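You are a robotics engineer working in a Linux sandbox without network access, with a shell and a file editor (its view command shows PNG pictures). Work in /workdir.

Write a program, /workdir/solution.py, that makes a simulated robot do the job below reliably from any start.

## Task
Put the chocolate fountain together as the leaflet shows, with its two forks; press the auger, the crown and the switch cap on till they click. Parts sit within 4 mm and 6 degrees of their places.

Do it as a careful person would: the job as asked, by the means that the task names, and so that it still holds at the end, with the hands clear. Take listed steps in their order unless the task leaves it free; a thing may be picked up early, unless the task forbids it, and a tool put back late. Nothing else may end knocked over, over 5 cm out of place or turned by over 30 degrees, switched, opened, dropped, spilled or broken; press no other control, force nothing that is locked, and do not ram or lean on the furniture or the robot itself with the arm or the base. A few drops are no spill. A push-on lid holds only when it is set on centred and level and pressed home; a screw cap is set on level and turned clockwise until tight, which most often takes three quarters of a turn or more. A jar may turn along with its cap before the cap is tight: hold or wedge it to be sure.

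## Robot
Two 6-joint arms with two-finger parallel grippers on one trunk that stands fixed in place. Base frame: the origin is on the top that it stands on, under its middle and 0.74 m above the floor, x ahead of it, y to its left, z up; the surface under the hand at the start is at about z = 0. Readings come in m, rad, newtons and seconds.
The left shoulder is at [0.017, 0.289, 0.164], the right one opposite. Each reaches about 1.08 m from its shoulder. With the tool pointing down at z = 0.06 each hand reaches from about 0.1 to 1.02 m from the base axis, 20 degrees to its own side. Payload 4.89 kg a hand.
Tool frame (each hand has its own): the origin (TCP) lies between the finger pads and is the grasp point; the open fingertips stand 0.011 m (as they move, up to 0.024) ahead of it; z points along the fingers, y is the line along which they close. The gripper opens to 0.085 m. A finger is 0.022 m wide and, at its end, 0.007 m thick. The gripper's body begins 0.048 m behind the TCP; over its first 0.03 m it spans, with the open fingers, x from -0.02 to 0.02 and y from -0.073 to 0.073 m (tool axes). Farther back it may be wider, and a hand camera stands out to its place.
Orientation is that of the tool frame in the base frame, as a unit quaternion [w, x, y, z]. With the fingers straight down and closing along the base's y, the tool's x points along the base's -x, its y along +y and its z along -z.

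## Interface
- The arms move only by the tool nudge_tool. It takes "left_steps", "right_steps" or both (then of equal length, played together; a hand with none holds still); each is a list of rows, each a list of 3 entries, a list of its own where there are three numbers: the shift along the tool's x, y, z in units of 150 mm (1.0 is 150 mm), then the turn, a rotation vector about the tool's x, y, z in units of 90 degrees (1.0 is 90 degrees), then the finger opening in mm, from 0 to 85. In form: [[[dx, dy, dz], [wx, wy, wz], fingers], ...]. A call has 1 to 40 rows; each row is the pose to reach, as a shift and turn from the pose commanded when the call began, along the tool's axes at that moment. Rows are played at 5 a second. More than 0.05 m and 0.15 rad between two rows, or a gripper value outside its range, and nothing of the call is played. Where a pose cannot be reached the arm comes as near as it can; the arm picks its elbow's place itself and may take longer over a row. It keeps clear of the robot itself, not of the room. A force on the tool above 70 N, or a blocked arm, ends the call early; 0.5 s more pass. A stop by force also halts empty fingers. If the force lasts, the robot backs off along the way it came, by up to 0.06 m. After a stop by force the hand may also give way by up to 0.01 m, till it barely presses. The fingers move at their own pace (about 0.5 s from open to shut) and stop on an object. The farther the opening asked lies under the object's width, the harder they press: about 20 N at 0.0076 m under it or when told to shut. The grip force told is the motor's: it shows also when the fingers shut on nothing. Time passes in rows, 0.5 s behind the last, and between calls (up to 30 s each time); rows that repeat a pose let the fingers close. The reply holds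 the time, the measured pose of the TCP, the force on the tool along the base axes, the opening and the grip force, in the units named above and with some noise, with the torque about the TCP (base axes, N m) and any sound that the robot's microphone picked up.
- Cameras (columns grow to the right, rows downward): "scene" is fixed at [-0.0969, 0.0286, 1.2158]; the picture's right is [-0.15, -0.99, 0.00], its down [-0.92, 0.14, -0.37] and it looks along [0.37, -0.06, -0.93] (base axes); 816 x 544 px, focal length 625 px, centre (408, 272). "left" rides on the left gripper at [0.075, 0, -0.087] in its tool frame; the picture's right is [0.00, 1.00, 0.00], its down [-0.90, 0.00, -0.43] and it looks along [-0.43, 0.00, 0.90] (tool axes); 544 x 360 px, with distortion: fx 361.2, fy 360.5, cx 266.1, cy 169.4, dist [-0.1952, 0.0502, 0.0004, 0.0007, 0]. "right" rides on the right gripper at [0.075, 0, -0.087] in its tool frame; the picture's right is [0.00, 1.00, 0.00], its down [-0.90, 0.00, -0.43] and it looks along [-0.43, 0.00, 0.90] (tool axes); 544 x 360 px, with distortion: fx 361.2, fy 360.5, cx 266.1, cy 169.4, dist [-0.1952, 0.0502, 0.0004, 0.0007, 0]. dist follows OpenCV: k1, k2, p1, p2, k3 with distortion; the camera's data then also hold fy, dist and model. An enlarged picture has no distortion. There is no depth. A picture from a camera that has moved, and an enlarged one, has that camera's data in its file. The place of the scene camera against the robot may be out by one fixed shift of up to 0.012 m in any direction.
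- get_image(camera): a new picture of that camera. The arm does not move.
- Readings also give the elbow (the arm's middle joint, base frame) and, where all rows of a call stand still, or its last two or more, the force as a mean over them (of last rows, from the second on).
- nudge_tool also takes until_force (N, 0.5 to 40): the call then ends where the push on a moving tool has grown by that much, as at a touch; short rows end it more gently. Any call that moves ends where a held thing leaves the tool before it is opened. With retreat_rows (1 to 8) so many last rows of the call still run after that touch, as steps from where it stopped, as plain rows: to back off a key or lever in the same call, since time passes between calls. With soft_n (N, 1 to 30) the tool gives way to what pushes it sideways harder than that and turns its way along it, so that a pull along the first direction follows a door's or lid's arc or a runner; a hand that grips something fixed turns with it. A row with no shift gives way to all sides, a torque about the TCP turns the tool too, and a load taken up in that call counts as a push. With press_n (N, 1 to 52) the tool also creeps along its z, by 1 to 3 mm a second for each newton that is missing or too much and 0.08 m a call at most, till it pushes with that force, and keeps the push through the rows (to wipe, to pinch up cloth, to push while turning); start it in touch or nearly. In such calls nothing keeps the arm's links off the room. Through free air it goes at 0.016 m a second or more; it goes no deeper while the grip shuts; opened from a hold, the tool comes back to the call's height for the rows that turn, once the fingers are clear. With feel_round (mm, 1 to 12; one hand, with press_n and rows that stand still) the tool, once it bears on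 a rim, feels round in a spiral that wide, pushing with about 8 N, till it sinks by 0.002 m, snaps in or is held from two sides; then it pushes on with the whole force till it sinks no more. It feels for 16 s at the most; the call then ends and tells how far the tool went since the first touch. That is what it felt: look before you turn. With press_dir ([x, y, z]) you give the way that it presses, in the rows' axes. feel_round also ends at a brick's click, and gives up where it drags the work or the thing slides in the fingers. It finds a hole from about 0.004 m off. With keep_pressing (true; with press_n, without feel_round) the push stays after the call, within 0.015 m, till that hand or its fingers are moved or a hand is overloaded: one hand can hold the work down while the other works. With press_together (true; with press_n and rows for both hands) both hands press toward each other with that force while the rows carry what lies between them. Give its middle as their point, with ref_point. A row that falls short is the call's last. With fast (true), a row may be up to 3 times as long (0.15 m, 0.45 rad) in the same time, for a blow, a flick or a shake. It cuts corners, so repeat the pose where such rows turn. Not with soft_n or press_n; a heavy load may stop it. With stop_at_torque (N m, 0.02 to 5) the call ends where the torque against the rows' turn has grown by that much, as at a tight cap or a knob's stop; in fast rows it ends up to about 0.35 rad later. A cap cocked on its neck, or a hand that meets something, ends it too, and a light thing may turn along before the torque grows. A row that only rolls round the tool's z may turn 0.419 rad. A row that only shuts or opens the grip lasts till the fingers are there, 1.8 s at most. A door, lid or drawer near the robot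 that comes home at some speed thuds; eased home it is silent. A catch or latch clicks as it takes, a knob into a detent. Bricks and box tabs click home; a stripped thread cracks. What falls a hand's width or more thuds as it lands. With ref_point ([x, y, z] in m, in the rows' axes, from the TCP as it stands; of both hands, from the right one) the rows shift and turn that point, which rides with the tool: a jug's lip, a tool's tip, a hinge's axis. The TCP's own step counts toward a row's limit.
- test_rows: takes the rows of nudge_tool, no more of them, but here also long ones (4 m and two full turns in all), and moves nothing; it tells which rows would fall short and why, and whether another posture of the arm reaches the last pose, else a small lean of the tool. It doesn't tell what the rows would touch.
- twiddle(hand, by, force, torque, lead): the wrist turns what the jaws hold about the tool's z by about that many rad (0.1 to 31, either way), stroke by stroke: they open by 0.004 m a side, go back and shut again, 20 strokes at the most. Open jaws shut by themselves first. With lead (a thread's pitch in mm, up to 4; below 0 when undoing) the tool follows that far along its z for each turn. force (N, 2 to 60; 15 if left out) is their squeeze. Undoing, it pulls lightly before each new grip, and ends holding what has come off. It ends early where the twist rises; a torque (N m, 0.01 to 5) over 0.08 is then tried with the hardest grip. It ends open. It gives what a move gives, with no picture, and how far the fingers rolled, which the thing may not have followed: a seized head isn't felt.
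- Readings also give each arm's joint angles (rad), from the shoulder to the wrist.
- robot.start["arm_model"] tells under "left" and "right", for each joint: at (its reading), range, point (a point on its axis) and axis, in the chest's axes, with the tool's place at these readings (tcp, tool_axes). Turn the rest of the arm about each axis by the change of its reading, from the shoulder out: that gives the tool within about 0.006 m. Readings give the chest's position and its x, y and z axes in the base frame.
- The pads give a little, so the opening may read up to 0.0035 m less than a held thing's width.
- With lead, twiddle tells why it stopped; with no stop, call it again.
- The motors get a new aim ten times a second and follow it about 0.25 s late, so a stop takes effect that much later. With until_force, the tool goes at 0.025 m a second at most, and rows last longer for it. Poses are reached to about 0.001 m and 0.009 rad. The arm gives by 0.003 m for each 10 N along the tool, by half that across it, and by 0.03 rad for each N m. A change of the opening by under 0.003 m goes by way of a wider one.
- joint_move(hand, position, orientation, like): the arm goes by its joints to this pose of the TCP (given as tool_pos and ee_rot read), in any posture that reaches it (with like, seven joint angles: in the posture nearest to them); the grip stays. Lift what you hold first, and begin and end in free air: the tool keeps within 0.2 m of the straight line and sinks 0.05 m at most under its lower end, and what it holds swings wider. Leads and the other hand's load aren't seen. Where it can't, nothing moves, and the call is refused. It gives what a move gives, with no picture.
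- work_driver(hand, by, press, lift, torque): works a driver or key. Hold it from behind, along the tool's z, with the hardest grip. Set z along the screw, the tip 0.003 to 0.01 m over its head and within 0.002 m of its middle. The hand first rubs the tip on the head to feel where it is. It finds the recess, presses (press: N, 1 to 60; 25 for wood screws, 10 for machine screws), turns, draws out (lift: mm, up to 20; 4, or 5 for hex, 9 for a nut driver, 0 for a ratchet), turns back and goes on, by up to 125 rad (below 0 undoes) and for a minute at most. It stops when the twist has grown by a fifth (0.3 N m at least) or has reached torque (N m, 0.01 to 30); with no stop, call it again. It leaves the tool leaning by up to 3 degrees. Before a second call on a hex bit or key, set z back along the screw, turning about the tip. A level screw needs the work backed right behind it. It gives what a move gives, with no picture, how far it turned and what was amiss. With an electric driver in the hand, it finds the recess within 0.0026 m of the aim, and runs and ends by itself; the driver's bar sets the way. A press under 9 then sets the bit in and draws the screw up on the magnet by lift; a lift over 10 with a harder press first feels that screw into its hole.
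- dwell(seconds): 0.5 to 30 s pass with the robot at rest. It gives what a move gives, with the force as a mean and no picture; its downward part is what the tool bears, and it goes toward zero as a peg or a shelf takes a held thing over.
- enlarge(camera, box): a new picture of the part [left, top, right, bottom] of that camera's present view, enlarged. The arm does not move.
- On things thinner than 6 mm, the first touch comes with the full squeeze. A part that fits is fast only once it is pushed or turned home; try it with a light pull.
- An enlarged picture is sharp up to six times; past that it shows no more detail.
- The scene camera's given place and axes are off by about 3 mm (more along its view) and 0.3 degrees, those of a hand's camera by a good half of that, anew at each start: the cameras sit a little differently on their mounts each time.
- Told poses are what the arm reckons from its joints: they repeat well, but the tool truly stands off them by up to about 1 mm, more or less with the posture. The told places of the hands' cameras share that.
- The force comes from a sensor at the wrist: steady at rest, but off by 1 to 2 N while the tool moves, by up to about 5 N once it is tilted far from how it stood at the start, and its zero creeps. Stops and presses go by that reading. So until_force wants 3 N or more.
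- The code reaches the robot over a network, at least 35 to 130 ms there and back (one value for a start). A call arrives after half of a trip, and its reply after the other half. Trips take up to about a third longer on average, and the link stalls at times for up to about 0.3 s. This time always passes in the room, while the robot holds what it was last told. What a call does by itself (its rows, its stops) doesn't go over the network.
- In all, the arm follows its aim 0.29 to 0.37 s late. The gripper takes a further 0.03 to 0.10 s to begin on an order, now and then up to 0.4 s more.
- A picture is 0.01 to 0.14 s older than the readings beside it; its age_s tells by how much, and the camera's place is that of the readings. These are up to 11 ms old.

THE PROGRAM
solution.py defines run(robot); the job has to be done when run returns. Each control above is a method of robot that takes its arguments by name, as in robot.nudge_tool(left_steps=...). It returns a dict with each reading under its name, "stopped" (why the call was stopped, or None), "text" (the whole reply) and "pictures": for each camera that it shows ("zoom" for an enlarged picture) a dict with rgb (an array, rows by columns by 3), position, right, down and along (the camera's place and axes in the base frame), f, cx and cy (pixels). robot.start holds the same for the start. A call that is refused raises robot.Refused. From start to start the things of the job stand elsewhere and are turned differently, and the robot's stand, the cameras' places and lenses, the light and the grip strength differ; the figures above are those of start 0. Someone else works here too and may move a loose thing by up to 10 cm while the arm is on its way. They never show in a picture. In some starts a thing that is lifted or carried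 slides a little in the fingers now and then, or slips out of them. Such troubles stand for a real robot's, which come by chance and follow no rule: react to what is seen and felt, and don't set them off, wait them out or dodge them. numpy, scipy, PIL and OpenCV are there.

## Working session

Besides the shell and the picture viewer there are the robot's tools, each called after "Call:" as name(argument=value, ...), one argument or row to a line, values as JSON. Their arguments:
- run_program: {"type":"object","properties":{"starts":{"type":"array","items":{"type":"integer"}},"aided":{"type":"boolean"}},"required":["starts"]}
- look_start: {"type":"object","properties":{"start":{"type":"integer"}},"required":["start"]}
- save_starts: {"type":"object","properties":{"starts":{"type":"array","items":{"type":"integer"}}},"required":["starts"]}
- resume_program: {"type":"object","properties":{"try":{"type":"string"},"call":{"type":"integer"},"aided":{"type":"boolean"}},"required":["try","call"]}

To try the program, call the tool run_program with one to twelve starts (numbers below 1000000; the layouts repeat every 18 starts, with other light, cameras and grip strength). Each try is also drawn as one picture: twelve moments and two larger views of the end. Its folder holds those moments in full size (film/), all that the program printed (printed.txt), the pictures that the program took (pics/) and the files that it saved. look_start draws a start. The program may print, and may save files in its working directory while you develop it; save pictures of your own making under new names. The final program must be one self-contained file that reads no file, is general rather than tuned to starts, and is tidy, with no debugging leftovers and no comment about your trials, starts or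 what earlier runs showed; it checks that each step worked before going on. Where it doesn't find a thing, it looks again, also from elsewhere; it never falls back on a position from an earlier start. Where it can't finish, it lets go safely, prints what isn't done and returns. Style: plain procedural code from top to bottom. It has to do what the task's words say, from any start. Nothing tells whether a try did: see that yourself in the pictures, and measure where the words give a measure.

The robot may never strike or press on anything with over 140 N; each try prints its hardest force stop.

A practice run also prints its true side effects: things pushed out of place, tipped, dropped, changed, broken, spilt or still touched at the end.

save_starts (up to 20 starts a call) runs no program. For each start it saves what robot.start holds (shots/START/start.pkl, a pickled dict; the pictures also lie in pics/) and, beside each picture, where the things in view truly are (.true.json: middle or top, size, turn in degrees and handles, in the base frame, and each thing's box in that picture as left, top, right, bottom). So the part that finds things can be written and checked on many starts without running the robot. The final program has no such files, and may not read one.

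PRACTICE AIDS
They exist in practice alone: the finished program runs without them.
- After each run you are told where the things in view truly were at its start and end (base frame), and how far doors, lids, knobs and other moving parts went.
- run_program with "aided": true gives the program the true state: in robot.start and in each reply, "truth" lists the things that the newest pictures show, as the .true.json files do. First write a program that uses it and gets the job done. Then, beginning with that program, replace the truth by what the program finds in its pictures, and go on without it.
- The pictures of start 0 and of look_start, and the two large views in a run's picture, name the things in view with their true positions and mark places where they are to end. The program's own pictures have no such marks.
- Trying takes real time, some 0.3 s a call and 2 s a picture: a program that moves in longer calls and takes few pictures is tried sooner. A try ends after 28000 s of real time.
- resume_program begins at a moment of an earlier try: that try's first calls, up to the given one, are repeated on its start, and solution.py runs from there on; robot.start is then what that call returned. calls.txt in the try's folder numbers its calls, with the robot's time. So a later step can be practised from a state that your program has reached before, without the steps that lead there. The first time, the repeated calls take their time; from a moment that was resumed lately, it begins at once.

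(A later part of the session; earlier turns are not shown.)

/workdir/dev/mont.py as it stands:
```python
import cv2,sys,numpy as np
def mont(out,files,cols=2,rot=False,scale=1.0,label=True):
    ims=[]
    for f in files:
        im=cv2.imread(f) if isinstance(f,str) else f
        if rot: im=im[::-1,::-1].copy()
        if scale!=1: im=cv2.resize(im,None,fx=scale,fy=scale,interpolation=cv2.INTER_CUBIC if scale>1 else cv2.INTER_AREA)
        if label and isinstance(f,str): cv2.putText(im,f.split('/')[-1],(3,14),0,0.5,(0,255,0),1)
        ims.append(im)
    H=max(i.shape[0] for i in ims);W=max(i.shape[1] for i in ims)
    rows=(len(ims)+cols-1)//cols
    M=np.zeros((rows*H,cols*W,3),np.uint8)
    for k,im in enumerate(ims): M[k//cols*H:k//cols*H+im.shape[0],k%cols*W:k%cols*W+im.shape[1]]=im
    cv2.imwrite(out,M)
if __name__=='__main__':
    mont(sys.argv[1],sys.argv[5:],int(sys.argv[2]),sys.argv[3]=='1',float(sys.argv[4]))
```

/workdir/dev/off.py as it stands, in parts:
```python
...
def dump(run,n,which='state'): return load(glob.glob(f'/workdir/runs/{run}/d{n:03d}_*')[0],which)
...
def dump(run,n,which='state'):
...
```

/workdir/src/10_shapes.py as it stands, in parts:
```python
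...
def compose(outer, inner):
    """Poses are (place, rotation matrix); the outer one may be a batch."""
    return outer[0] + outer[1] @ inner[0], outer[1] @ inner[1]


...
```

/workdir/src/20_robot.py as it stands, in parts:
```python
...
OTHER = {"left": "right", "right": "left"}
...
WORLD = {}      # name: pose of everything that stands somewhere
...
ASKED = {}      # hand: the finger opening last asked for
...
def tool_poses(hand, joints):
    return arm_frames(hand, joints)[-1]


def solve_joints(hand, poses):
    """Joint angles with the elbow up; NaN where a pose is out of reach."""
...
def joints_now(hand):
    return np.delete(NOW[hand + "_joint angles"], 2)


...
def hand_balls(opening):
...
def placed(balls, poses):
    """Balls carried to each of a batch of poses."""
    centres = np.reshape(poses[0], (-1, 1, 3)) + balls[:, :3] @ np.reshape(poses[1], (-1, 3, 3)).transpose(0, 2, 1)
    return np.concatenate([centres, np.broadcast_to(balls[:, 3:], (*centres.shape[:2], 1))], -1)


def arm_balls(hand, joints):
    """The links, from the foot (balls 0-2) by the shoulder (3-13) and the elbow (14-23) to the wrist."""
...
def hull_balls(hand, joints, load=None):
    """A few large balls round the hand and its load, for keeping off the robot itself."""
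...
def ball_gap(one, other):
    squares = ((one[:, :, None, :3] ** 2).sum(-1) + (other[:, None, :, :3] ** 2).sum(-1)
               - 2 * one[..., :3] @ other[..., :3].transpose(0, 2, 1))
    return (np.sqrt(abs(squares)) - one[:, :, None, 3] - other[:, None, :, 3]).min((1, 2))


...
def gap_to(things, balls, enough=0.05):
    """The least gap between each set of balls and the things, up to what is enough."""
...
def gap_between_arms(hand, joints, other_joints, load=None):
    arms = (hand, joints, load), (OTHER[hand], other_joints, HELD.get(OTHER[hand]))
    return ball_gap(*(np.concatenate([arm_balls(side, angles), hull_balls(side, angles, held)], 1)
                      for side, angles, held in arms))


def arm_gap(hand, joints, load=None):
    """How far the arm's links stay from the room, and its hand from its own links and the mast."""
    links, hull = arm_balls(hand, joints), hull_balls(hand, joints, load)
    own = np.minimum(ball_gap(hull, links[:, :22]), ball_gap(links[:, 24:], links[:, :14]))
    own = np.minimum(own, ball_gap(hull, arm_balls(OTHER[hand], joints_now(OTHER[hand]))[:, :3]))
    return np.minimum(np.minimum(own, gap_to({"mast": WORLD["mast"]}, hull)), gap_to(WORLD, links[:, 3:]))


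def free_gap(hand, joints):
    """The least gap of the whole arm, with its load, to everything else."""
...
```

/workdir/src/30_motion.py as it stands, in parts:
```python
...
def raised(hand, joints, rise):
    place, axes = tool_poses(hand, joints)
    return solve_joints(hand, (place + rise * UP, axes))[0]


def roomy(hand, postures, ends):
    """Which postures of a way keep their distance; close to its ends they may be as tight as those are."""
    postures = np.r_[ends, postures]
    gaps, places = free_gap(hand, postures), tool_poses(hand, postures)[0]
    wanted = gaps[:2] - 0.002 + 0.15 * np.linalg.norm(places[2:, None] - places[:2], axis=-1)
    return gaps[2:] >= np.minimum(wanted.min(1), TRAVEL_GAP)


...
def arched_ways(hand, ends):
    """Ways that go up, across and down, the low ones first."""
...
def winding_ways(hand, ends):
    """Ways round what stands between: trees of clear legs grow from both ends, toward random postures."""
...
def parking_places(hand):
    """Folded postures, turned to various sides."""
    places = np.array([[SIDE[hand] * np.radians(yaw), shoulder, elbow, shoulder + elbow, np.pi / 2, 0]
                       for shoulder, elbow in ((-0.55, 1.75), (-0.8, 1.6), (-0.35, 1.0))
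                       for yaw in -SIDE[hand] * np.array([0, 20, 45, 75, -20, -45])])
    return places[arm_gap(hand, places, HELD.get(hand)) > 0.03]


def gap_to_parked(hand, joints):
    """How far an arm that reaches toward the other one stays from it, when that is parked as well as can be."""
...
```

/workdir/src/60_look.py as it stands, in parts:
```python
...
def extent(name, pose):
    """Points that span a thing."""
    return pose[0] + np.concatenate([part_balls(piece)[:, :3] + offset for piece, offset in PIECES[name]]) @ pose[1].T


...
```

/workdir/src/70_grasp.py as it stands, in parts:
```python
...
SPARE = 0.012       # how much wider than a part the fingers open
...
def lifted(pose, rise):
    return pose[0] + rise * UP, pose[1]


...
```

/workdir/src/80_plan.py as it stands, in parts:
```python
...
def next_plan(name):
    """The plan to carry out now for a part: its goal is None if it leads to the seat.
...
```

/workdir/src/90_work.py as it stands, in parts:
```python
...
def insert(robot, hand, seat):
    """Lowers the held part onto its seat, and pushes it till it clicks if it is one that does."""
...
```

```bash
cd /workdir && cut -c1-170 runs/017_start95/log.txt | sed -n 1,200p
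```

```text
  30   30 survey #1  
  30   30 find_parts  basin [252, 360, 32] t0 0.65; large tier [123, 54, 26] t10 0.58; middle tier [502, 327, 26] t7 0.63; small tier [266, -297, 31] t0 0.69; green fork 
  47   76 calibrate #2 left mount [-1.1 -0.6 -0.5  0.6 -0.3 -0.2] bias [ 0.   0.  -0.4] base [283.4  40.9  15. ] t0.0 base q0.70 d[0. 0. 0.] 
  66  109 calibrate #3 right mount [-0.1 -0.   1.6 -0.5 -0.9  0.2] bias [ 1.6  0.  -1.4] base [283.4  40.9  15. ] t0.0 base q0.76 d[0.  0.  0.1] 
  66  109 find_parts  basin [251, 358, 32] t0 0.65; large tier [123, 52, 26] t11 0.58; middle tier [502, 327, 24] t12 0.58; small tier [268, -297, 31] t0 0.70; green fork
  72  134  examine #4 right cap True mid [414.3 144.8  23.5] t0.0: r0.61 q0.83 t1, r0.61 q0.82 t0, r0.50 q0.65 t178, r0.50 q0.51 t59, r0.50 q0.53 t42 
  72  134  next_plan #5 cap: cap right 1.4 tilt 0 goal None 
  79  146   check_grip #6 True grip [ 1.   1.2 28.5] ty0.3 tx-0.0 cap q0.67 d[-1.1  0.5 -0. ] | cap q0.76 d[-0.1  0.4 -0.3] 
  80  148  take #7 cap True open 25.6/26.0 F37 cap q0.81 d[-0.   0.3  0. ] | cap q0.67 d[-1.1  0.5 -0. ] | cap q0.76 d[-0.1  0.4 -0.3] 
  83  151  check_grip #8 True grip [ 0.6  1.  29.1] ty0.4 tx0.2 cap q0.79 d[ 0.4  0.2 -0.7] | cap q0.78 d[-0.2 -0.2  0.2] | cap q0.60 d[ 1.3 -0.4 -0.1] 
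  83  151  seat_seen #9 seat [283.2 147.   31.5] t0.0 off [-0.2  0.4  0. ] switch q0.60 d[-0.2  0.4 -0.3] | switch q0.63 d[ 0.9  0.2 -0.1] 
  88  158   bear_down  4N left 0.2 at [ 0.1 -0.2] F [0.1 0.3 1.1] stop [] 
  89  159   bear_down  10N left -1.1 at [-0.1  0. ] F [ 0.3  0.1 -1.4] stop ['heard: snap'] 
  89  159  insert  True off [ 0.   0.  -1.1] 
  92  163  seen_seated #10 cap True cap q0.84 d[-0.1 -0.4 -0.3] 
  92  163 put_on  ===== cap True (4s)
  98  172  examine #11 right basin True mid [250.3 357.7  32. ] t0.0: r0.77 q0.84 t0, r0.77 q0.84 t0, r0.77 q0.84 t0, r0.45 q0.35 t172, r0.38 q0.28 t159 
  98  172  next_plan #12 basin: basin right 2.3 tilt 30 goal None 
 101  179  take #13 basin False open 65.2/52.8 F0 basin q0.35 d[-0.4 -1.  -0.5] | basin q0.28 d[-0.4 -0.6 -0.6] | basin q0.08 d[0.1 0.3 0. ] 
 107  187  examine #14 right basin False mid [250.3 357.7  32. ] t0.0: r0.08 q0.12 t8, r0.30 q0.25 t162, r0.19 q0.21 t146, r0.18 q0.17 t149, r0.19 q0.17 t165, r0.32 q0.24
 116  201  look_round #15 basin ['0.80 [248.3 304.7  32.2] t0.0', '0.45 [248.7 297.5  55.3] t163.1', '0.44 [248.  297.2  54.3] t162.5', '0.44 [246.8 305.5  58.1] t169.9']
 122  211  examine #16 right basin True mid [248.7 304.5  32. ] t0.0: r0.74 q0.81 t0, r0.74 q0.81 t0, r0.74 q0.81 t0, r0.32 q0.29 t178, r0.40 q0.30 t157 
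 122  211  next_plan #17 basin: basin right 2.4 tilt 10 goal None 
 129  221   check_grip #18 True grip [-3.3  0.8 28.5] ty10.5 tx-0.0 basin q0.64 d[-0.5  0.6 -0.1] | basin q0.73 d[0.  0.3 0.3] 
 130  223  take #19 basin True open 52.1/52.8 F37 basin q0.78 d[-0.2 -0.4  0. ] | basin q0.64 d[-0.5  0.6 -0.1] | basin q0.73 d[0.  0.3 0.3] 
 133  227  check_grip #20 True grip [-3.5  1.1 28.3] ty10.9 tx-0.1 basin q0.72 d[-0.1  0.3  0.2] | basin q0.73 d[0.1 0.3 0.3] | basin q0.71 d[0.2 0.3 0.4] 
 133  227  seat_seen #21 seat [283.3  40.7  73. ] t0.0 off [-0.1 -0.1  0. ] motor q0.57 d[-0.1 -0.1 -0. ] | motor q0.58 d[-0.4 -0.8 -0.2] 
 138  236   bear_down  4N left 0.2 at [0.2 0. ] F [ 0.2 -0.4 -1.6] stop [] 
 138  236  insert  True off [0.2 0.1 0.2] 
 141  240  seen_seated #22 basin True basin q0.76 d[ 0.1 -0.2 -0.3] 
 141  240 put_on  ===== basin True (14s)
 151  256  examine #23 left auger True mid [ 418.4 -204.2   77.3] t0.0: r0.66 q0.69 t0, r0.66 q0.69 t0, r0.66 q0.69 t0, r0.10 q0.17 t91, r0.08 q0.16 t87 
 151  256  next_plan #24 auger: auger left 3.2 tilt 0 goal None 
 158  265   check_grip #25 True grip [  1.    1.1 132.5] ty-0.2 tx-0.3 auger q0.81 d[0.4 1.2 0. ] | auger q0.80 d[ 0.1 -0.1  0.3] 
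 159  267  take #26 auger True open 8.0/8.0 F37 auger q0.73 d[ 0.1 -0.3  0. ] | auger q0.81 d[0.4 1.2 0. ] | auger q0.80 d[ 0.1 -0.1  0.3] 
 162  271  check_grip #27 True grip [  0.3   0.5 132.6] ty0.1 tx-0.0 auger q0.76 d[ 0.  -0.9 -0.1] | auger q0.75 d[-0.1  0.3  0.2] | auger q0.33 d[ 0.1 -0.2  0. ] 
 162  271  seat_seen #28 seat [283.3  40.8  85.5] t0.0 off [-0.1 -0.1  0. ] motor q0.65 d[-0.1 -0.1 -0. ] | motor q0.66 d[ 0.1  0.1 -0. ] 
 167  279   bear_down  4N left -0.5 at [-0.2 -0.1] F [-0.2  0.7 -1.9] stop ['heard: snap'] 
 167  279  insert  True off [ 0.1 -0.  -0.5] 
 170  283  seen_seated #29 auger True auger q0.72 d[-0.5  0.9 -0.1] 
 170  283 put_on  ===== auger True (4s)
 182  310  examine #30 left tower True mid [ -1.7 176.9  20.3] t95.0: r0.20 q0.19 t84, r0.36 q0.60 t95, r0.17 q0.23 t93, r0.16 q0.22 t98, r0.09 q0.15 t97, r0.16 q0.22 t98
 182  310  next_plan #31 tower: tower right -0.8 tilt 100 goal [ 605.7 -319.3   26. ] t95.0 (37s)
 184  345   travel  FAILED right None 
 184  345   travel  FAILED right None 
 184  345  take #32 tower False open 66.3/34.5 F0 tower q0.25 d[-0.1  0.5 -0.8] | tower q0.22 d[-0.  -0.2 -0.6] | tower q0.18 d[-0.  -0.4  0.7] (5s)
 193  372   travel  FAILED right None 
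 193  372   travel  FAILED right None 
 193  372   travel  FAILED right None 
 197  387    test_rows right hand would fall short: row 36, 37, 38, 39, 40 (row 36: the arm would meet the other arm; short by 0.033 m and 0.087 rad; no clear posture rea
 198  387    test_rows right hand would fall short: row 36, 37, 38, 39, 40 (row 36: the arm would meet the other arm; short by 0.033 m and 0.087 rad; no clear posture rea
 199  387    test_rows right hand would fall short: row 8, 9, 10, 11, 12 (row 8: the arm would meet the other arm; short by 0.009 m and 0.157 rad; no clear posture reache
 199  387   travel  FAILED right None 
 199  387   travel  FAILED right None 
 207  405  examine #33 right tower True mid [ -1.5 176.8  20.3] t95.0: r0.45 q0.63 t95, r0.45 q0.63 t95, r0.26 q0.19 t88, r0.21 q0.24 t88, r0.08 q0.12 t94, r0.24 q0.29 t8
 207  405  next_plan #34 tower: tower right -0.9 tilt 100 goal [ 586.7 -273.5   26. ] t95.0 (39s)
 209  440   travel  FAILED right None 
 209  440   travel  FAILED right None 
 209  440  take #35 tower False open 85.1/39.5 F0 tower q0.15 d[-0.1  0.6 -1. ] | tower q0.13 d[-0.7  0.1 -0.6] | tower q0.26 d[-0.1  0.4  2. ] (5s)
 239  476  survey #36  
 239  476  find_parts  large tier [123, 52, 26] t12 0.59; middle tier [502, 327, 23] t11 0.58; small tier [268, -297, 31] t0 0.71; green fork [331, -229, 75] t0 0.52; yel
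 248  501   travel  FAILED right None 
 248  501   travel  FAILED right None 
 248  501   travel  FAILED right None 
 251  513    test_rows right hand would fall short: row 19, 20, 21, 22 (row 19: the arm would meet the other arm; short by 0.005 m and 0.0 rad; no clear posture reaches t
 252  513    test_rows right hand would fall short: row 24, 25, 26, 27 (row 24: the arm would meet the other arm; short by 0.006 m and 0.0 rad; no clear posture reaches t
 253  513    test_rows right hand would fall short: row 20, 21, 22, 23 (row 20: the arm would meet the other arm; short by 0.005 m and 0.0 rad; no clear posture reaches t
 253  513   travel  FAILED right None 
 255  518   travel  FAILED right None 
 255  518   travel  FAILED right None 
 268  551  examine #37 right tower True mid [ -1.8 176.9  20.3] t95.0: r0.43 q0.62 t95, r0.43 q0.62 t95, r0.26 q0.29 t88, r0.43 q0.62 t95, r0.17 q0.20 t101, r0.16 q0.23 t
 268  551  next_plan #38 tower: tower right -0.9 tilt -90 goal [258. 276.  41.] t95.0 (45s)
 270  586   travel  FAILED right None (3s)
 270  586   travel  FAILED right None 
 270  586  take #39 tower False open 85.1/39.5 F0 tower q0.29 d[-0.4 -1.   1.6] | tower q0.27 d[-0.4 -1.   1.2] | tower q0.18 d[-0.3  0.5  1.1] (6s)
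 279  612   travel  FAILED right None (4s)
 279  612   travel  FAILED right None 
 279  612   travel  FAILED right None 
 279  612   travel  FAILED right None 
 288  643   travel  FAILED right None 
 288  643   travel  FAILED right None 
 294  657  examine #40 right tower True mid [ -1.7 177.1  20.3] t95.0: r0.45 q0.63 t95, r0.45 q0.63 t95, r0.16 q0.19 t89, r0.23 q0.25 t85, r0.16 q0.17 t91, r0.27 q0.25 t8
 294  657  next_plan #41 tower: tower right -0.9 tilt -100 goal [ 540.9 -254.5   26. ] t95.0 (45s)
 296  693   travel  FAILED right None 
 296  693   travel  FAILED right None 
 296  693  take #42 tower False open 85.1/34.5 F0 tower q0.26 d[-0.  -0.7  0.5] | tower q0.15 d[-0.3  0.3 -1.2] | tower q0.30 d[ 0.1  0.6 -1. ] (5s)
 305  718   travel  FAILED right None 
 305  718   travel  FAILED right None 
 305  718   travel  FAILED right None 
 305  718   travel  FAILED right None 
 314  746   travel  FAILED right None 
 314  746   travel  FAILED right None 
 320  759  examine #43 right tower True mid [ -1.7 177.   20.3] t95.0: r0.44 q0.62 t95, r0.44 q0.62 t95, r0.44 q0.62 t95, r0.24 q0.26 t87, r0.11 q0.13 t94, r0.24 q0.25 t8
 320  759  next_plan #44 tower: tower right -1.4 tilt 110 goal [ 605.7 -319.3   26. ] t95.0 (37s)
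 322  795   travel  FAILED right None 
 322  795   travel  FAILED right None 
 322  795  take #45 tower False open 85.1/29.5 F0 tower q0.27 d[-0.4 -0.7  1.1] | tower q0.17 d[-0.3  0.6 -0.6] | tower q0.24 d[-0.2 -1.   1.2] (5s)
 352  830  survey #46  
 352  830  find_parts  large tier [123, 53, 25] t11 0.59; middle tier [502, 328, 25] t13 0.58; small tier [268, -297, 31] t0 0.71; green fork [331, -229, 75] t0 0.53; yel
 361  854   travel  FAILED right None (3s)
 361  854   travel  FAILED right None 
 361  854   travel  FAILED right None 
 364  867    test_rows right hand would fall short: row 19, 20, 21, 22 (row 19: the arm would meet the other arm; short by 0.006 m and 0.0 rad; no clear posture reaches t
 365  867    test_rows right hand would fall short: row 23, 24, 25, 26 (row 23: the arm would meet the other arm; short by 0.005 m and 0.0 rad; no clear posture reaches t
 366  867    test_rows right hand would fall short: row 27, 28, 29, 30 (row 27: the arm would meet the other arm; short by 0.005 m and 0.0 rad; no clear posture reaches t
 366  867   travel  FAILED right None 
 368  872   travel  FAILED right None 
 368  872   travel  FAILED right None 
 381  906  examine #47 right tower True mid [ -1.9 177.   20.3] t95.0: r0.43 q0.62 t95, r0.43 q0.62 t95, r0.43 q0.62 t95, r0.28 q0.24 t88, r0.17 q0.21 t93, r0.26 q0.21 t8
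 381  906  next_plan #48 tower: tower right -1.4 tilt -120 goal [ 540.9 -384.    26. ] t95.0 (46s)
 390  957   check_grip #49 True grip [ 51.3  -0.4 -15.4] ty-120.4 tx-0.0 tower q0.44 d[-0.8  0.3 -0.1] | tower q0.48 d[ 0.1 -0.1 -0. ] 
 391  959  take #50 tower True open 39.1/39.5 F36 tower q0.60 d[ 0.8 -0.4  0. ] | tower q0.44 d[-0.8  0.3 -0.1] | tower q0.48 d[ 0.1 -0.1 -0. ] 
 395  969   check_grip #51 True grip [ 51.2   1.1 -14.8] ty-120.3 tx-0.0 tower q0.44 d[-1.4  0.3 -0.4] | tower q0.36 d[-0.5  0.2 -0.7] | tower q0.28 d[-0.4  0.  -0.2] 
 399  976   bear_down  4N left 7.5 at [ 0.4 -0.7] F [1.6 0.  1.4] stop ['heard: snap'] 
 403  985  set_down  True [ 540.9 -384.    26. ] t95.0 
 415 1004  examine #52 right tower True mid [ 542.  -320.1   20.3] t95.0: r0.43 q0.67 t95, r0.43 q0.67 t95, r0.43 q0.67 t95, r0.17 q0.17 t95, r0.13 q0.19 t93, r0.16 q0.18
 415 1004  next_plan #53 tower: tower right 0.0 tilt -60 goal None 
 422 1021   check_grip #54 True grip [49.1  0.3 44.9] ty-59.8 tx-0.0 tower q0.63 d[-0.3 -0.3 -0.3] | tower q0.62 d[ 0. -0. -0.] 
 423 1023  take #55 tower True open 27.2/39.5 F0 tower q0.66 d[-0.1 -0.1  0. ] | tower q0.63 d[-0.3 -0.3 -0.3] | tower q0.62 d[ 0. -0. -0.] 
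 423 1023  carry #56 FAILED 
 425 1029  empty_hand  EMPTY right 
 438 1048  find_base_again #57 [283.3  40.8  15. ] t0.0 base q0.52 d[ 0.2 -0.   0. ] (4s)
 449 1068  look_round #58 tower ['0.32 [ 546.6 -294.3   20.1] t93.6', '0.27 [ 553.2 -294.1   20.8] t94.7', '0.18 [ 552.5 -296.3   24. ] t94.5', '0.17 [ 553.5 -283.4   21.
 461 1088  examine #59 right tower True mid [ 547.  -294.6   20.3] t95.0: r0.48 q0.68 t95, r0.48 q0.68 t95, r0.25 q0.39 t85, r0.18 q0.26 t95, r0.14 q0.16 t95, r0.21 q0.26
 461 1088  next_plan #60 tower: tower right -0.2 tilt -70 goal None 
 468 1101   check_grip #61 True grip [54.8  0.4 36.6] ty-69.9 tx-0.0 tower q0.67 d[-0.4 -0.1 -0.1] | tower q0.48 d[-0.5 -0.3  2.8] 
 469 1103  take #62 tower True open 40.1/39.5 F37 tower q0.67 d[ 0.  -0.4  0. ] | tower q0.67 d[-0.4 -0.1 -0.1] | tower q0.48 d[-0.5 -0.3  2.8] 
 471 1103    > {} [ 528.8 -203.6  286. ] F [-3.  -1.6 -0.9] o27.9 heard: thud / stopped in row 16 (right hand): the held thing left the tool; the commanded pose is now th
 471 1107   travel  FAILED right stopped in row 16 (right hand): the held thing left the tool; the commanded pose is now the measured one 
 471 1107  carry #63 FAILED 
 473 1110  empty_hand  EMPTY right 
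 486 1127  find_base_again #64 [283.   40.9  15. ] t0.0 base q0.47 d[-0.5  0.5  0. ] (4s)
 516 1160  survey #65  
 516 1160  find_parts  large tier [123, 53, 27] t11 0.60; middle tier [502, 327, 24] t11 0.57; small tier [268, -297, 31] t0 0.67; green fork [331, -229, 75] t0 0.47; yel
 525 1178  look_round #66 tower ['0.11 [ 534.7 -201.6   18.9] t95.4', '0.10 [ 602.3 -205.6   22.7] t94.8', '0.09 [ 629.7 -204.4   17.2] t94.3', '0.08 [ 409.1 -201.2   36.
 533 1196  examine #67 left tower False mid [ 534.7 -201.6   20.3] t95.0: r0.14 q0.22 t92, r0.16 q0.23 t98, r0.13 q0.14 t97, r0.11 q0.15 t179, r0.09 q0.14 t179, r0.08 q0.
 541 1211  examine #68 right tower False mid [ 602.3 -205.6   20.3] t95.0: r0.06 q0.14 t97, r0.14 q0.14 t4, r0.16 q0.19 t172, r0.11 q0.18 t97, r0.07 q0.14 t97, r0.10 q0.1
 547 1221  examine #69 right tower False mid [ 629.7 -204.4   20.3] t95.0: r0.11 q0.20 t92, r0.11 q0.18 t100, r0.13 q0.22 t88, r0.07 q0.13 t2, r0.07 q0.13 t177, r0.09 q0.
 577 1252  survey #70  
 577 1252  find_parts  large tier [123, 52, 25] t11 0.59; middle tier [502, 328, 23] t10 0.58; small tier [268, -297, 31] t0 0.71; green fork [330, -229, 75] t0 0.52; yel
 583 1271  examine #71 right tower False mid [ 658.5 -624.5   20.3] t95.0: r0.09 q0.11 t93, r0.17 q0.14 t88 
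 589 1280  examine #72 right tower False mid [ 626.6 -590.7   20.3] t95.0: r0.16 q0.17 t96, r0.13 q0.11 t94, r0.17 q0.13 t89, r0.14 q0.08 t97, r0.14 q0.13 t93, r0.17 q0.1
 595 1289  examine #73 right tower False mid [   3.7 -306.7   20.3] t95.0: r-0.01 q0.04 t95, r0.04 q0.09 t178, r0.05 q0.12 t174, r0.03 q0.07 t0, r0.02 q0.09 t2, r0.11 q0.
 625 1320  survey #74  
 625 1320  find_parts  large tier [123, 52, 26] t11 0.59; middle tier [502, 327, 24] t11 0.58; small tier [268, -297, 31] t0 0.68; green fork [331, -229, 75] t0 0.45; yel
 631 1340  examine #75 right tower False mid [ 601.9 -592.7   20.7] t91.4: r0.15 q0.11 t89, r0.05 q0.08 t179, r0.02 q0.05 t1, r0.05 q0.09 t5, r-0.00 q0.05 t1, r0.08 q0.08
 637 1351  examine #76 right tower False mid [ 628.3 -570.1   65. ] t180.0: r0.07 q0.12 t177, r0.20 q0.15 t96, r0.18 q0.14 t95, r0.19 q0.17 t98, r0.08 q0.11 t177, r0.19 q
 645 1366  examine #77 right tower False mid [124.9 202.2  20.3] t95.0: r0.04 q0.09 t97, r0.02 q0.08 t97, r0.02 q0.07 t95, r0.02 q0.08 t97, r0.01 q0.09 t96, r0.02 q0.08 t
 677 1402  survey #78  
 677 1402  find_parts  large tier [123, 52, 26] t11 0.59; middle tier [502, 327, 24] t11 0.57; small tier [269, -298, 31] t0 0.73; green fork [331, -230, 75] t0 0.53; yel
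 683 1419  examine #79 right tower False mid [ 622.7 -586.7   22.9] t98.3: r0.07 q0.10 t103, r0.10 q0.10 t178, r0.09 q0.12 t1, r0.05 q0.08 t94, r0.07 q0.10 t177 
 689 1427  examine #80 right tower False mid [ 601.2 -587.4   20.3] t95.0: r0.13 q0.10 t90, r0.18 q0.10 t101, r0.13 q0.12 t98, r0.16 q0.12 t96, r0.13 q0.09 t93, r0.16 q0.
 695 1439  examine #81 right tower False mid [ -36.1 -326.1   20.3] t95.0: r0.00 q0.05 t95, r0.06 q0.11 t179, r0.04 q0.10 t179, r0.02 q0.07 t179, r0.03 q0.09 t2, r0.06 q0
 695 1439 put_on  ===== tower False (462s)
 697 1444 cpu 524 s
```

```bash
cd /workdir && export OMP_NUM_THREADS=1 OPENBLAS_NUM_THREADS=1 && cat > tmp/q1.py <<'EOF'
import sys; sys.path.insert(0,'/workdir/dev')
exec(open('/workdir/dev/off.py').read())
dump('017_start95',31,'before')
print({k:np.round(v[0],3) for k,v in WORLD.items()})
print(joints_now('left'),joints_now('right'))
t=time.time(); plan=next_plan('tower'); print(time.time()-t, plan['hand'],plan['merit'],plan['width'])
tool=compose(WORLD['tower'],plan['tool']); print(tool)
hand=plan['hand']
rise = max(extent('tower', WORLD['tower'])[:, 2].max() + 0.045 - tool[0][2], 0.05); print(rise)
dump('017_start95',32)
print(joints_now('left'),joints_now('right'))
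for r in (rise,0.045,0):
    j=solve_joints(hand,lifted(tool,r))[0]; print(r,j, free_gap(hand,j[None]), arm_gap(hand,j[None]), gap_between_arms(hand,j[None],joints_now('left')), gap_to_parked(hand,j[None]))
    print([float(gap_between_arms(hand,j[None],p)[0].round(3)) for p in parking_places('left')])
print(parking_places('left'))
EOF
python3 tmp/q1.py
```

```text
{'table': array([0., 0., 0.]), 'mast': array([0., 0., 0.]), 'back wall': array([0.697, 0.041, 0.   ]), 'side wall': array([0.286, 0.646, 0.   ]), 'base': array([0.283, 0.041, 0.015]), 'leaflet': array([0.501, 0.026, 0.   ]), 'board': array([0.303, 0.042, 0.   ]), 'green holder': array([ 0.331, -0.23 ,  0.015]), 'yellow holder': array([ 0.381, -0.289,  0.015]), 'large tier': array([0.126, 0.052, 0.01 ]), 'middle tier': array([0.499, 0.328, 0.009]), 'small tier': array([ 0.268, -0.297,  0.015]), 'green fork': array([ 0.331, -0.23 ,  0.015]), 'yellow fork': array([ 0.381, -0.289,  0.015]), 'crown': array([ 0.443, -0.008,  0.015]), 'tower': array([0.063, 0.179, 0.026]), 'cap': array([0.283, 0.147, 0.032]), 'basin': array([0.283, 0.041, 0.073]), 'auger': array([0.283, 0.041, 0.085])}
[ 0.92  -0.431  2.361  1.644  1.353  2.435] [-0.789 -0.552  1.747  1.192  1.573 -0.002]
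38.8757107257843 right -0.8450365948235538 0.0345
(array([-0.0232,  0.179 ,  0.0345]), array([[-0.9964, -0.0193, -0.0824],
       [-0.0047,  0.9847, -0.174 ],
       [ 0.0845, -0.173 , -0.9813]]))
0.05855367543450999
[-1.33  -0.354  0.997  0.646  1.567 -0.017] [-0.789 -0.552  1.747  1.192  1.573 -0.002]
0.05855367543450999 [1.4597 0.4674 1.6226 1.9065 1.5081 1.4417] [0.028] [0.033] [0.0993] [0.0968]
[-0.026, -0.071, -0.024, -0.062, -0.021, -0.056, -0.031, -0.062, -0.039, -0.039, 0.016, 0.097, -0.062, -0.023]
0.045 [1.4597 0.4837 1.6371 1.9373 1.5081 1.4417] [0.0206] [0.033] [0.1018] [0.0994]
[-0.027, -0.063, -0.021, -0.056, -0.024, -0.061, -0.021, -0.056, -0.04, -0.033, 0.021, 0.099, -0.056, -0.021]
0 [1.4597 0.5437 1.6774 2.0377 1.5081 1.4417] [0.0055] [0.033] [0.1029] [0.1029]
[-0.038, -0.052, 0.0, -0.047, -0.025, -0.071, 0.011, -0.047, -0.039, -0.019, 0.035, 0.103, -0.047, -0.005]
[[-0.     -0.55    1.75    1.2     1.5708  0.    ]
 [-0.3491 -0.55    1.75    1.2     1.5708  0.    ]
 [-0.7854 -0.55    1.75    1.2     1.5708  0.    ]
 [ 0.3491 -0.55    1.75    1.2     1.5708  0.    ]
 [-0.     -0.8     1.6     0.8     1.5708  0.    ]
 [-0.3491 -0.8     1.6     0.8     1.5708  0.    ]
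 [-1.309  -0.8     1.6     0.8     1.5708  0.    ]
 [ 0.3491 -0.8     1.6     0.8     1.5708  0.    ]
 [-0.     -0.35    1.      0.65    1.5708  0.    ]
 [-0.3491 -0.35    1.      0.65    1.5708  0.    ]
 [-0.7854 -0.35    1.      0.65    1.5708  0.    ]
 [-1.309  -0.35    1.      0.65    1.5708  0.    ]
 [ 0.3491 -0.35    1.      0.65    1.5708  0.    ]
 [ 0.7854 -0.35    1.      0.65    1.5708  0.    ]]
```

```bash
cd /workdir && for f in runs/01[2-7]_*/log.txt; do n=$(grep -c "travel  FAILED" $f); s=$(basename $(dirname $f)); k=${s##*start}; echo "$s layout $((k%18)) travelfail $n  empty $(grep -c EMPTY $f) cpu $(grep -o 'cpu [0-9]*' $f)"; done | awk '$5>0 || $7>0'
```

```text
012_start25 layout 7 travelfail 1  empty 0 cpu cpu 58
012_start36 layout 0 travelfail 1  empty 1 cpu cpu 84
013_start23 layout 5 travelfail 140  empty 0 cpu cpu 250
013_start24 layout 6 travelfail 1  empty 1 cpu cpu 90
013_start45 layout 9 travelfail 1  empty 1 cpu cpu 91
013_start49 layout 13 travelfail 2  empty 0 cpu cpu 101
013_start50 layout 14 travelfail 8  empty 1 cpu cpu 99
013_start52 layout 16 travelfail 1  empty 0 cpu cpu 64
014_start59 layout 5 travelfail 8  empty 0 cpu cpu 180
014_start66 layout 12 travelfail 0  empty 1 cpu cpu 101
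014_start67 layout 13 travelfail 0  empty 1 cpu cpu 87
014_start69 layout 15 travelfail 2  empty 2 cpu cpu 147
014_start77 layout 5 travelfail 8  empty 0 cpu cpu 163
015_start55 layout 1 travelfail 0  empty 7 cpu cpu 137
015_start57 layout 3 travelfail 0  empty 7 cpu cpu 145
015_start61 layout 7 travelfail 0  empty 7 cpu cpu 153
015_start62 layout 8 travelfail 0  empty 7 cpu cpu 154
017_start102 layout 12 travelfail 1  empty 2 cpu cpu 128
017_start103 layout 13 travelfail 0  empty 1 cpu cpu 128
017_start95 layout 5 travelfail 40  empty 2 cpu cpu 524
017_start96 layout 6 travelfail 2  empty 1 cpu cpu 108
```

```bash
cd /workdir && export OMP_NUM_THREADS=1 OPENBLAS_NUM_THREADS=1 && cat > tmp/q2.py <<'EOF'
import sys; sys.path.insert(0,'/workdir/dev')
exec(open('/workdir/dev/off.py').read())
dump('017_start95',32)
hand='right'
goal=np.array([1.4597,0.4674,1.6226,1.9065,1.5081,1.4417])
ASKED[hand]=0.0345+SPARE
ends=np.array([joints_now(hand),goal])
def parts(j):
    balls = hand_balls(round(ASKED[hand], 3))
    P=placed(balls, tool_poses(hand, j))
    d={n:gap_to({n:p},P) for n,p in WORLD.items()}
    links, hull = arm_balls(hand, j), hull_balls(hand, j)
    d.update({'L'+n:gap_to({n:p},links[:,3:])-0.005 for n,p in WORLD.items()})
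    d['own']=np.minimum(ball_gap(hull, links[:, :22]), ball_gap(links[:, 24:], links[:, :14]))-0.005
    d['hullmast']=gap_to({"mast": WORLD["mast"]}, hull)-0.005
    d['arms']=gap_between_arms(hand, j, joints_now(OTHER[hand]))-0.015
    return d
for way in arched_ways(hand,ends):
    d=parts(way); ok=roomy(hand,way,ends)
    print(len(way), np.flatnonzero(~ok)[[0,-1]] if not ok.all() else 'OK', {k:(round(v.min(),3),int(v.argmin())) for k,v in d.items() if v.min()<0.02})
print([len(w) for w in islice(winding_ways(hand,ends),2)])
for r in (0,0.04,0.08,0.14):
    j=raised(hand,goal,r); print(r,j,{k:round(v.min(),3) for k,v in parts(j[None]).items() if v.min()<0.045})
EOF
python3 tmp/q2.py; grep -n "mast" src/10_shapes.py; grep -n "tower" runs/014_start59/log.txt | grep -v find_parts | cut -c1-150;  grep -n "tower" runs/014_start77/log.txt | grep -v find_parts | cut -c1-150
```

```text
240 [168 226] {'auger': (np.float64(-0.006), 174), 'arms': (np.float64(-0.012), 213)}
245 [171 226] {'auger': (np.float64(0.006), 178), 'arms': (np.float64(-0.02), 212)}
249 [190 230] {'arms': (np.float64(-0.026), 212)}
254 [188 238] {'arms': (np.float64(-0.038), 206)}
260 [187 244] {'arms': (np.float64(-0.054), 208)}
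267 [188 251] {'arms': (np.float64(-0.066), 219)}
274 [189 258] {'arms': (np.float64(-0.068), 231)}
282 [191 266] {'arms': (np.float64(-0.066), 245)}
291 [194 276] {'arms': (np.float64(-0.072), 254)}
305 [198 290] {'arms': (np.float64(-0.078), 267)}
322 [204 307] {'arms': (np.float64(-0.083), 283)}
344 [216 328] {'arms': (np.float64(-0.087), 304)}
[]
0 [1.4597 0.4674 1.6226 1.9065 1.5081 1.4417] {'tower': np.float64(0.031), 'Lmast': np.float64(0.028)}
0.04 [1.4597 0.4245 1.5734 1.8144 1.5081 1.4417] {'Lmast': np.float64(0.028)}
0.08 [1.4597 0.3896 1.5145 1.7206 1.5081 1.4417] {'Lmast': np.float64(0.028), 'arms': np.float64(0.02)}
0.14 [1.4597 0.3528 1.4076 1.577  1.5081 1.4417] {'Lmast': np.float64(0.028), 'arms': np.float64(-0.03)}
74:    "mast": profile((0, 0, 0), (52, 0, 0), (52, 95, 0), (0, 95, 0)),
98:    "mast": [box([-0.12, -0.032, 0.085], [0.072, 0.032, 0.12]),
40: 163  283  examine #25 left tower True mid [ -1.7 176.6  20.1] t95.0: r0.17 q0.22 t91, r0.38 q0.51 t97, r0.19 q0.19 t97, r0.19 q0.26 t97, r0.11 q0.
41: 163  283  next_plan #26 tower: tower right -1.4 tilt 90 goal [ 607.6 -340.6   25.8] t95.0 (31s)
44: 165  317  take #27 tower False open 67.3/39.0 F0 tower q0.18 d[ 0.6 -0.   0.1] | tower q0.15 d[-0.   0.1  0.9] | tower q0.23 d[0.1 0.7 0. ] (6s)
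66: 200  366  examine #28 right tower True mid [ -1.9 176.7  20.1] t95.0: r0.38 q0.49 t95, r0.38 q0.49 t95, r0.20 q0.22 t95, r0.38 q0.49 t95, r0.13 q0
67: 200  366  next_plan #29 tower: tower left -1.6 tilt 120 goal [ 268.8 -226.1   40.8] t95.0 (31s)
68: 207  405   check_grip #30 True grip [-51.9   0.3 -15.8] ty120.6 tx-0.1 tower q0.42 d[0.3 0.2 0.8] | tower q0.47 d[-0.1 -0.3  1.4] 
69: 208  407  take #31 tower True open 39.9/39.0 F41 tower q0.33 d[-0.  -0.5  0. ] | tower q0.42 d[0.3 0.2 0.8] | tower q0.47 d[-0.1 -0.3  1.4] 
70: 215  435   check_grip #32 True grip [-51.7   0.6 -15.6] ty120.7 tx-0.1 tower q0.43 d[ 0.   0.5 -0. ] | tower q0.42 d[0.1 0.1 1.4] | tower q0.43 d[
75: 265  514  examine #34 right tower True mid [ 219.  -183.3   35.1] t95.0: r0.40 q0.44 t95, r0.40 q0.44 t95, r0.40 q0.44 t95, r0.23 q0.22 t89, r0.17
76: 265  514  next_plan #35 tower: tower right 0.3 tilt 60 goal None 
77: 272  527   check_grip #36 True grip [-49.9   0.7  44.5] ty60.0 tx0.0 tower q0.58 d[ 0.2  0.8 -0.2] | tower q0.61 d[-0.   0.2  0.3] 
78: 273  529  take #37 tower True open 39.5/39.0 F41 tower q0.39 d[0.3 0.6 0. ] | tower q0.58 d[ 0.2  0.8 -0.2] | tower q0.61 d[-0.   0.2  0.3] 
79: 276  537  check_grip #38 True grip [-49.3   0.1  45.2] ty59.7 tx0.1 tower q0.65 d[-0.7  0.7  0.1] | tower q0.65 d[-0.2 -0.   0.1] | tower q0.65 d[
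84: 285  562  seen_seated #40 tower True tower q0.60 d[-0.3  0.   0.5] 
85: 285  562 put_on  ===== tower True (106s)
91: 305  600  seat_seen #46 seat [282.8  40.6 107. ] t0.0 off [-0.5  0.   0. ] tower q0.46 d[-0.5  0.   0. ] | tower q0.37 d[-1.  -0.5  0. ] 
101: 333  655  seat_seen #53 seat [285.   39.  136.5] t0.0 off [ 1.6 -1.5  0. ] tower q0.27 d[ 1.  -0.8  0. ] | tower q0.33 d[0.2 0.1 0. ] 
118: 377  724  seat_seen #60 seat [283.6  40.6 165. ] t0.0 off [0.2 0.1 0. ] tower q0.53 d[0.2 0.1 0.1] | tower q0.38 d[0.4 0.1 0. ] 
128: 404  768  seat_seen #67 seat [282.8  40.5 199.5] t0.0 off [-0.6 -0.   0. ] tower q0.54 d[-0.6 -0.  -0. ] | tower q0.34 d[-0.1  0.5  0. ] 
42: 167  285  examine #25 left tower True mid [ -2.9 176.   20.1] t95.0: r0.19 q0.19 t84, r0.34 q0.49 t97, r0.20 q0.21 t93, r0.19 q0.17 t99, r0.07 q0.
43: 167  285  next_plan #26 tower: tower right -1.4 tilt 90 goal [ 606.5 -321.8   25.8] t95.0 (31s)
46: 169  321  take #27 tower False open 67.3/39.0 F0 tower q0.20 d[ 0.1 -0.4  0.9] | tower q0.20 d[-0.4  0.  -0.4] | tower q0.20 d[ 0.1 -0.5  0.5] (6s
68: 204  376  examine #28 right tower True mid [ -3.1 176.4  20.1] t95.0: r0.41 q0.44 t95, r0.41 q0.44 t95, r0.41 q0.44 t95, r0.25 q0.31 t84, r0.19 q0
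69: 204  376  next_plan #29 tower: tower left -1.5 tilt 120 goal [ 267.7 -227.2   40.8] t95.0 (32s)
70: 211  419   check_grip #30 True grip [-52.   -0.1 -15.8] ty121.0 tx-0.1 tower q0.46 d[ 0.4 -0.2  0.7] | tower q0.49 d[-0.3  0.   0.5] 
71: 212  421  take #31 tower True open 40.0/39.0 F28 tower q0.38 d[ 0.2 -0.2  0. ] | tower q0.46 d[ 0.4 -0.2  0.7] | tower q0.49 d[-0.3  0.   0.5] 
72: 218  439   check_grip #32 True grip [-52.5  -0.2 -14.2] ty121.1 tx-0.1 tower q0.46 d[-0.2  0.1 -1.6] | tower q0.48 d[-0.5  0.3 -0.4] | tower q0.48
77: 268  514  examine #34 right tower True mid [ 221.9 -180.1   35.1] t95.0: r0.39 q0.51 t95, r0.39 q0.51 t95, r0.16 q0.17 t93, r0.15 q0.23 t93, r0.10
78: 268  514  next_plan #35 tower: tower right 0.3 tilt 60 goal None 
79: 275  527   check_grip #36 True grip [-50.4   0.4  44.3] ty59.8 tx0.0 tower q0.54 d[ 0.8 -0.2 -0.3] | tower q0.60 d[-0.2  0.1 -0.1] 
80: 276  529  take #37 tower True open 40.0/39.0 F28 tower q0.48 d[-0.1  0.6  0. ] | tower q0.54 d[ 0.8 -0.2 -0.3] | tower q0.60 d[-0.2  0.1 -0.1] 
81: 279  536  check_grip #38 True grip [-49.5  -0.5  44.3] ty59.7 tx0.4 tower q0.65 d[-1.  -0.3  0.8] | tower q0.64 d[-0.2 -0.3  0.1] | tower q0.61 d[
86: 288  563  seen_seated #40 tower True tower q0.59 d[ 0.4 -0.2  0.4] 
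87: 288  563 put_on  ===== tower True (98s)
93: 307  598  seat_seen #46 seat [282.2  41.  107. ] t0.0 off [0.1 0.9 0. ] tower q0.46 d[0.1 0.9 0. ] | tower q0.35 d[-0.6 -0.   0. ] 
103: 335  655  seat_seen #53 seat [283.1  40.4 136.5] t0.0 off [0.9 0.2 0. ] tower q0.40 d[0.9 0.2 0. ] | tower q0.30 d[ 0.3  0.6 -0. ] 
113: 363  707  seat_seen #60 seat [283.   40.4 165. ] t0.0 off [0.9 0.2 0. ] tower q0.54 d[0.9 0.2 0.1] | tower q0.53 d[-0.3  0.2  0. ] 
123: 390  752  seat_seen #67 seat [282.8  40.7 199.5] t0.0 off [0.6 0.6 0. ] tower q0.48 d[0.6 0.6 0. ] | tower q0.32 d[0.  0.6 0. ] 
```

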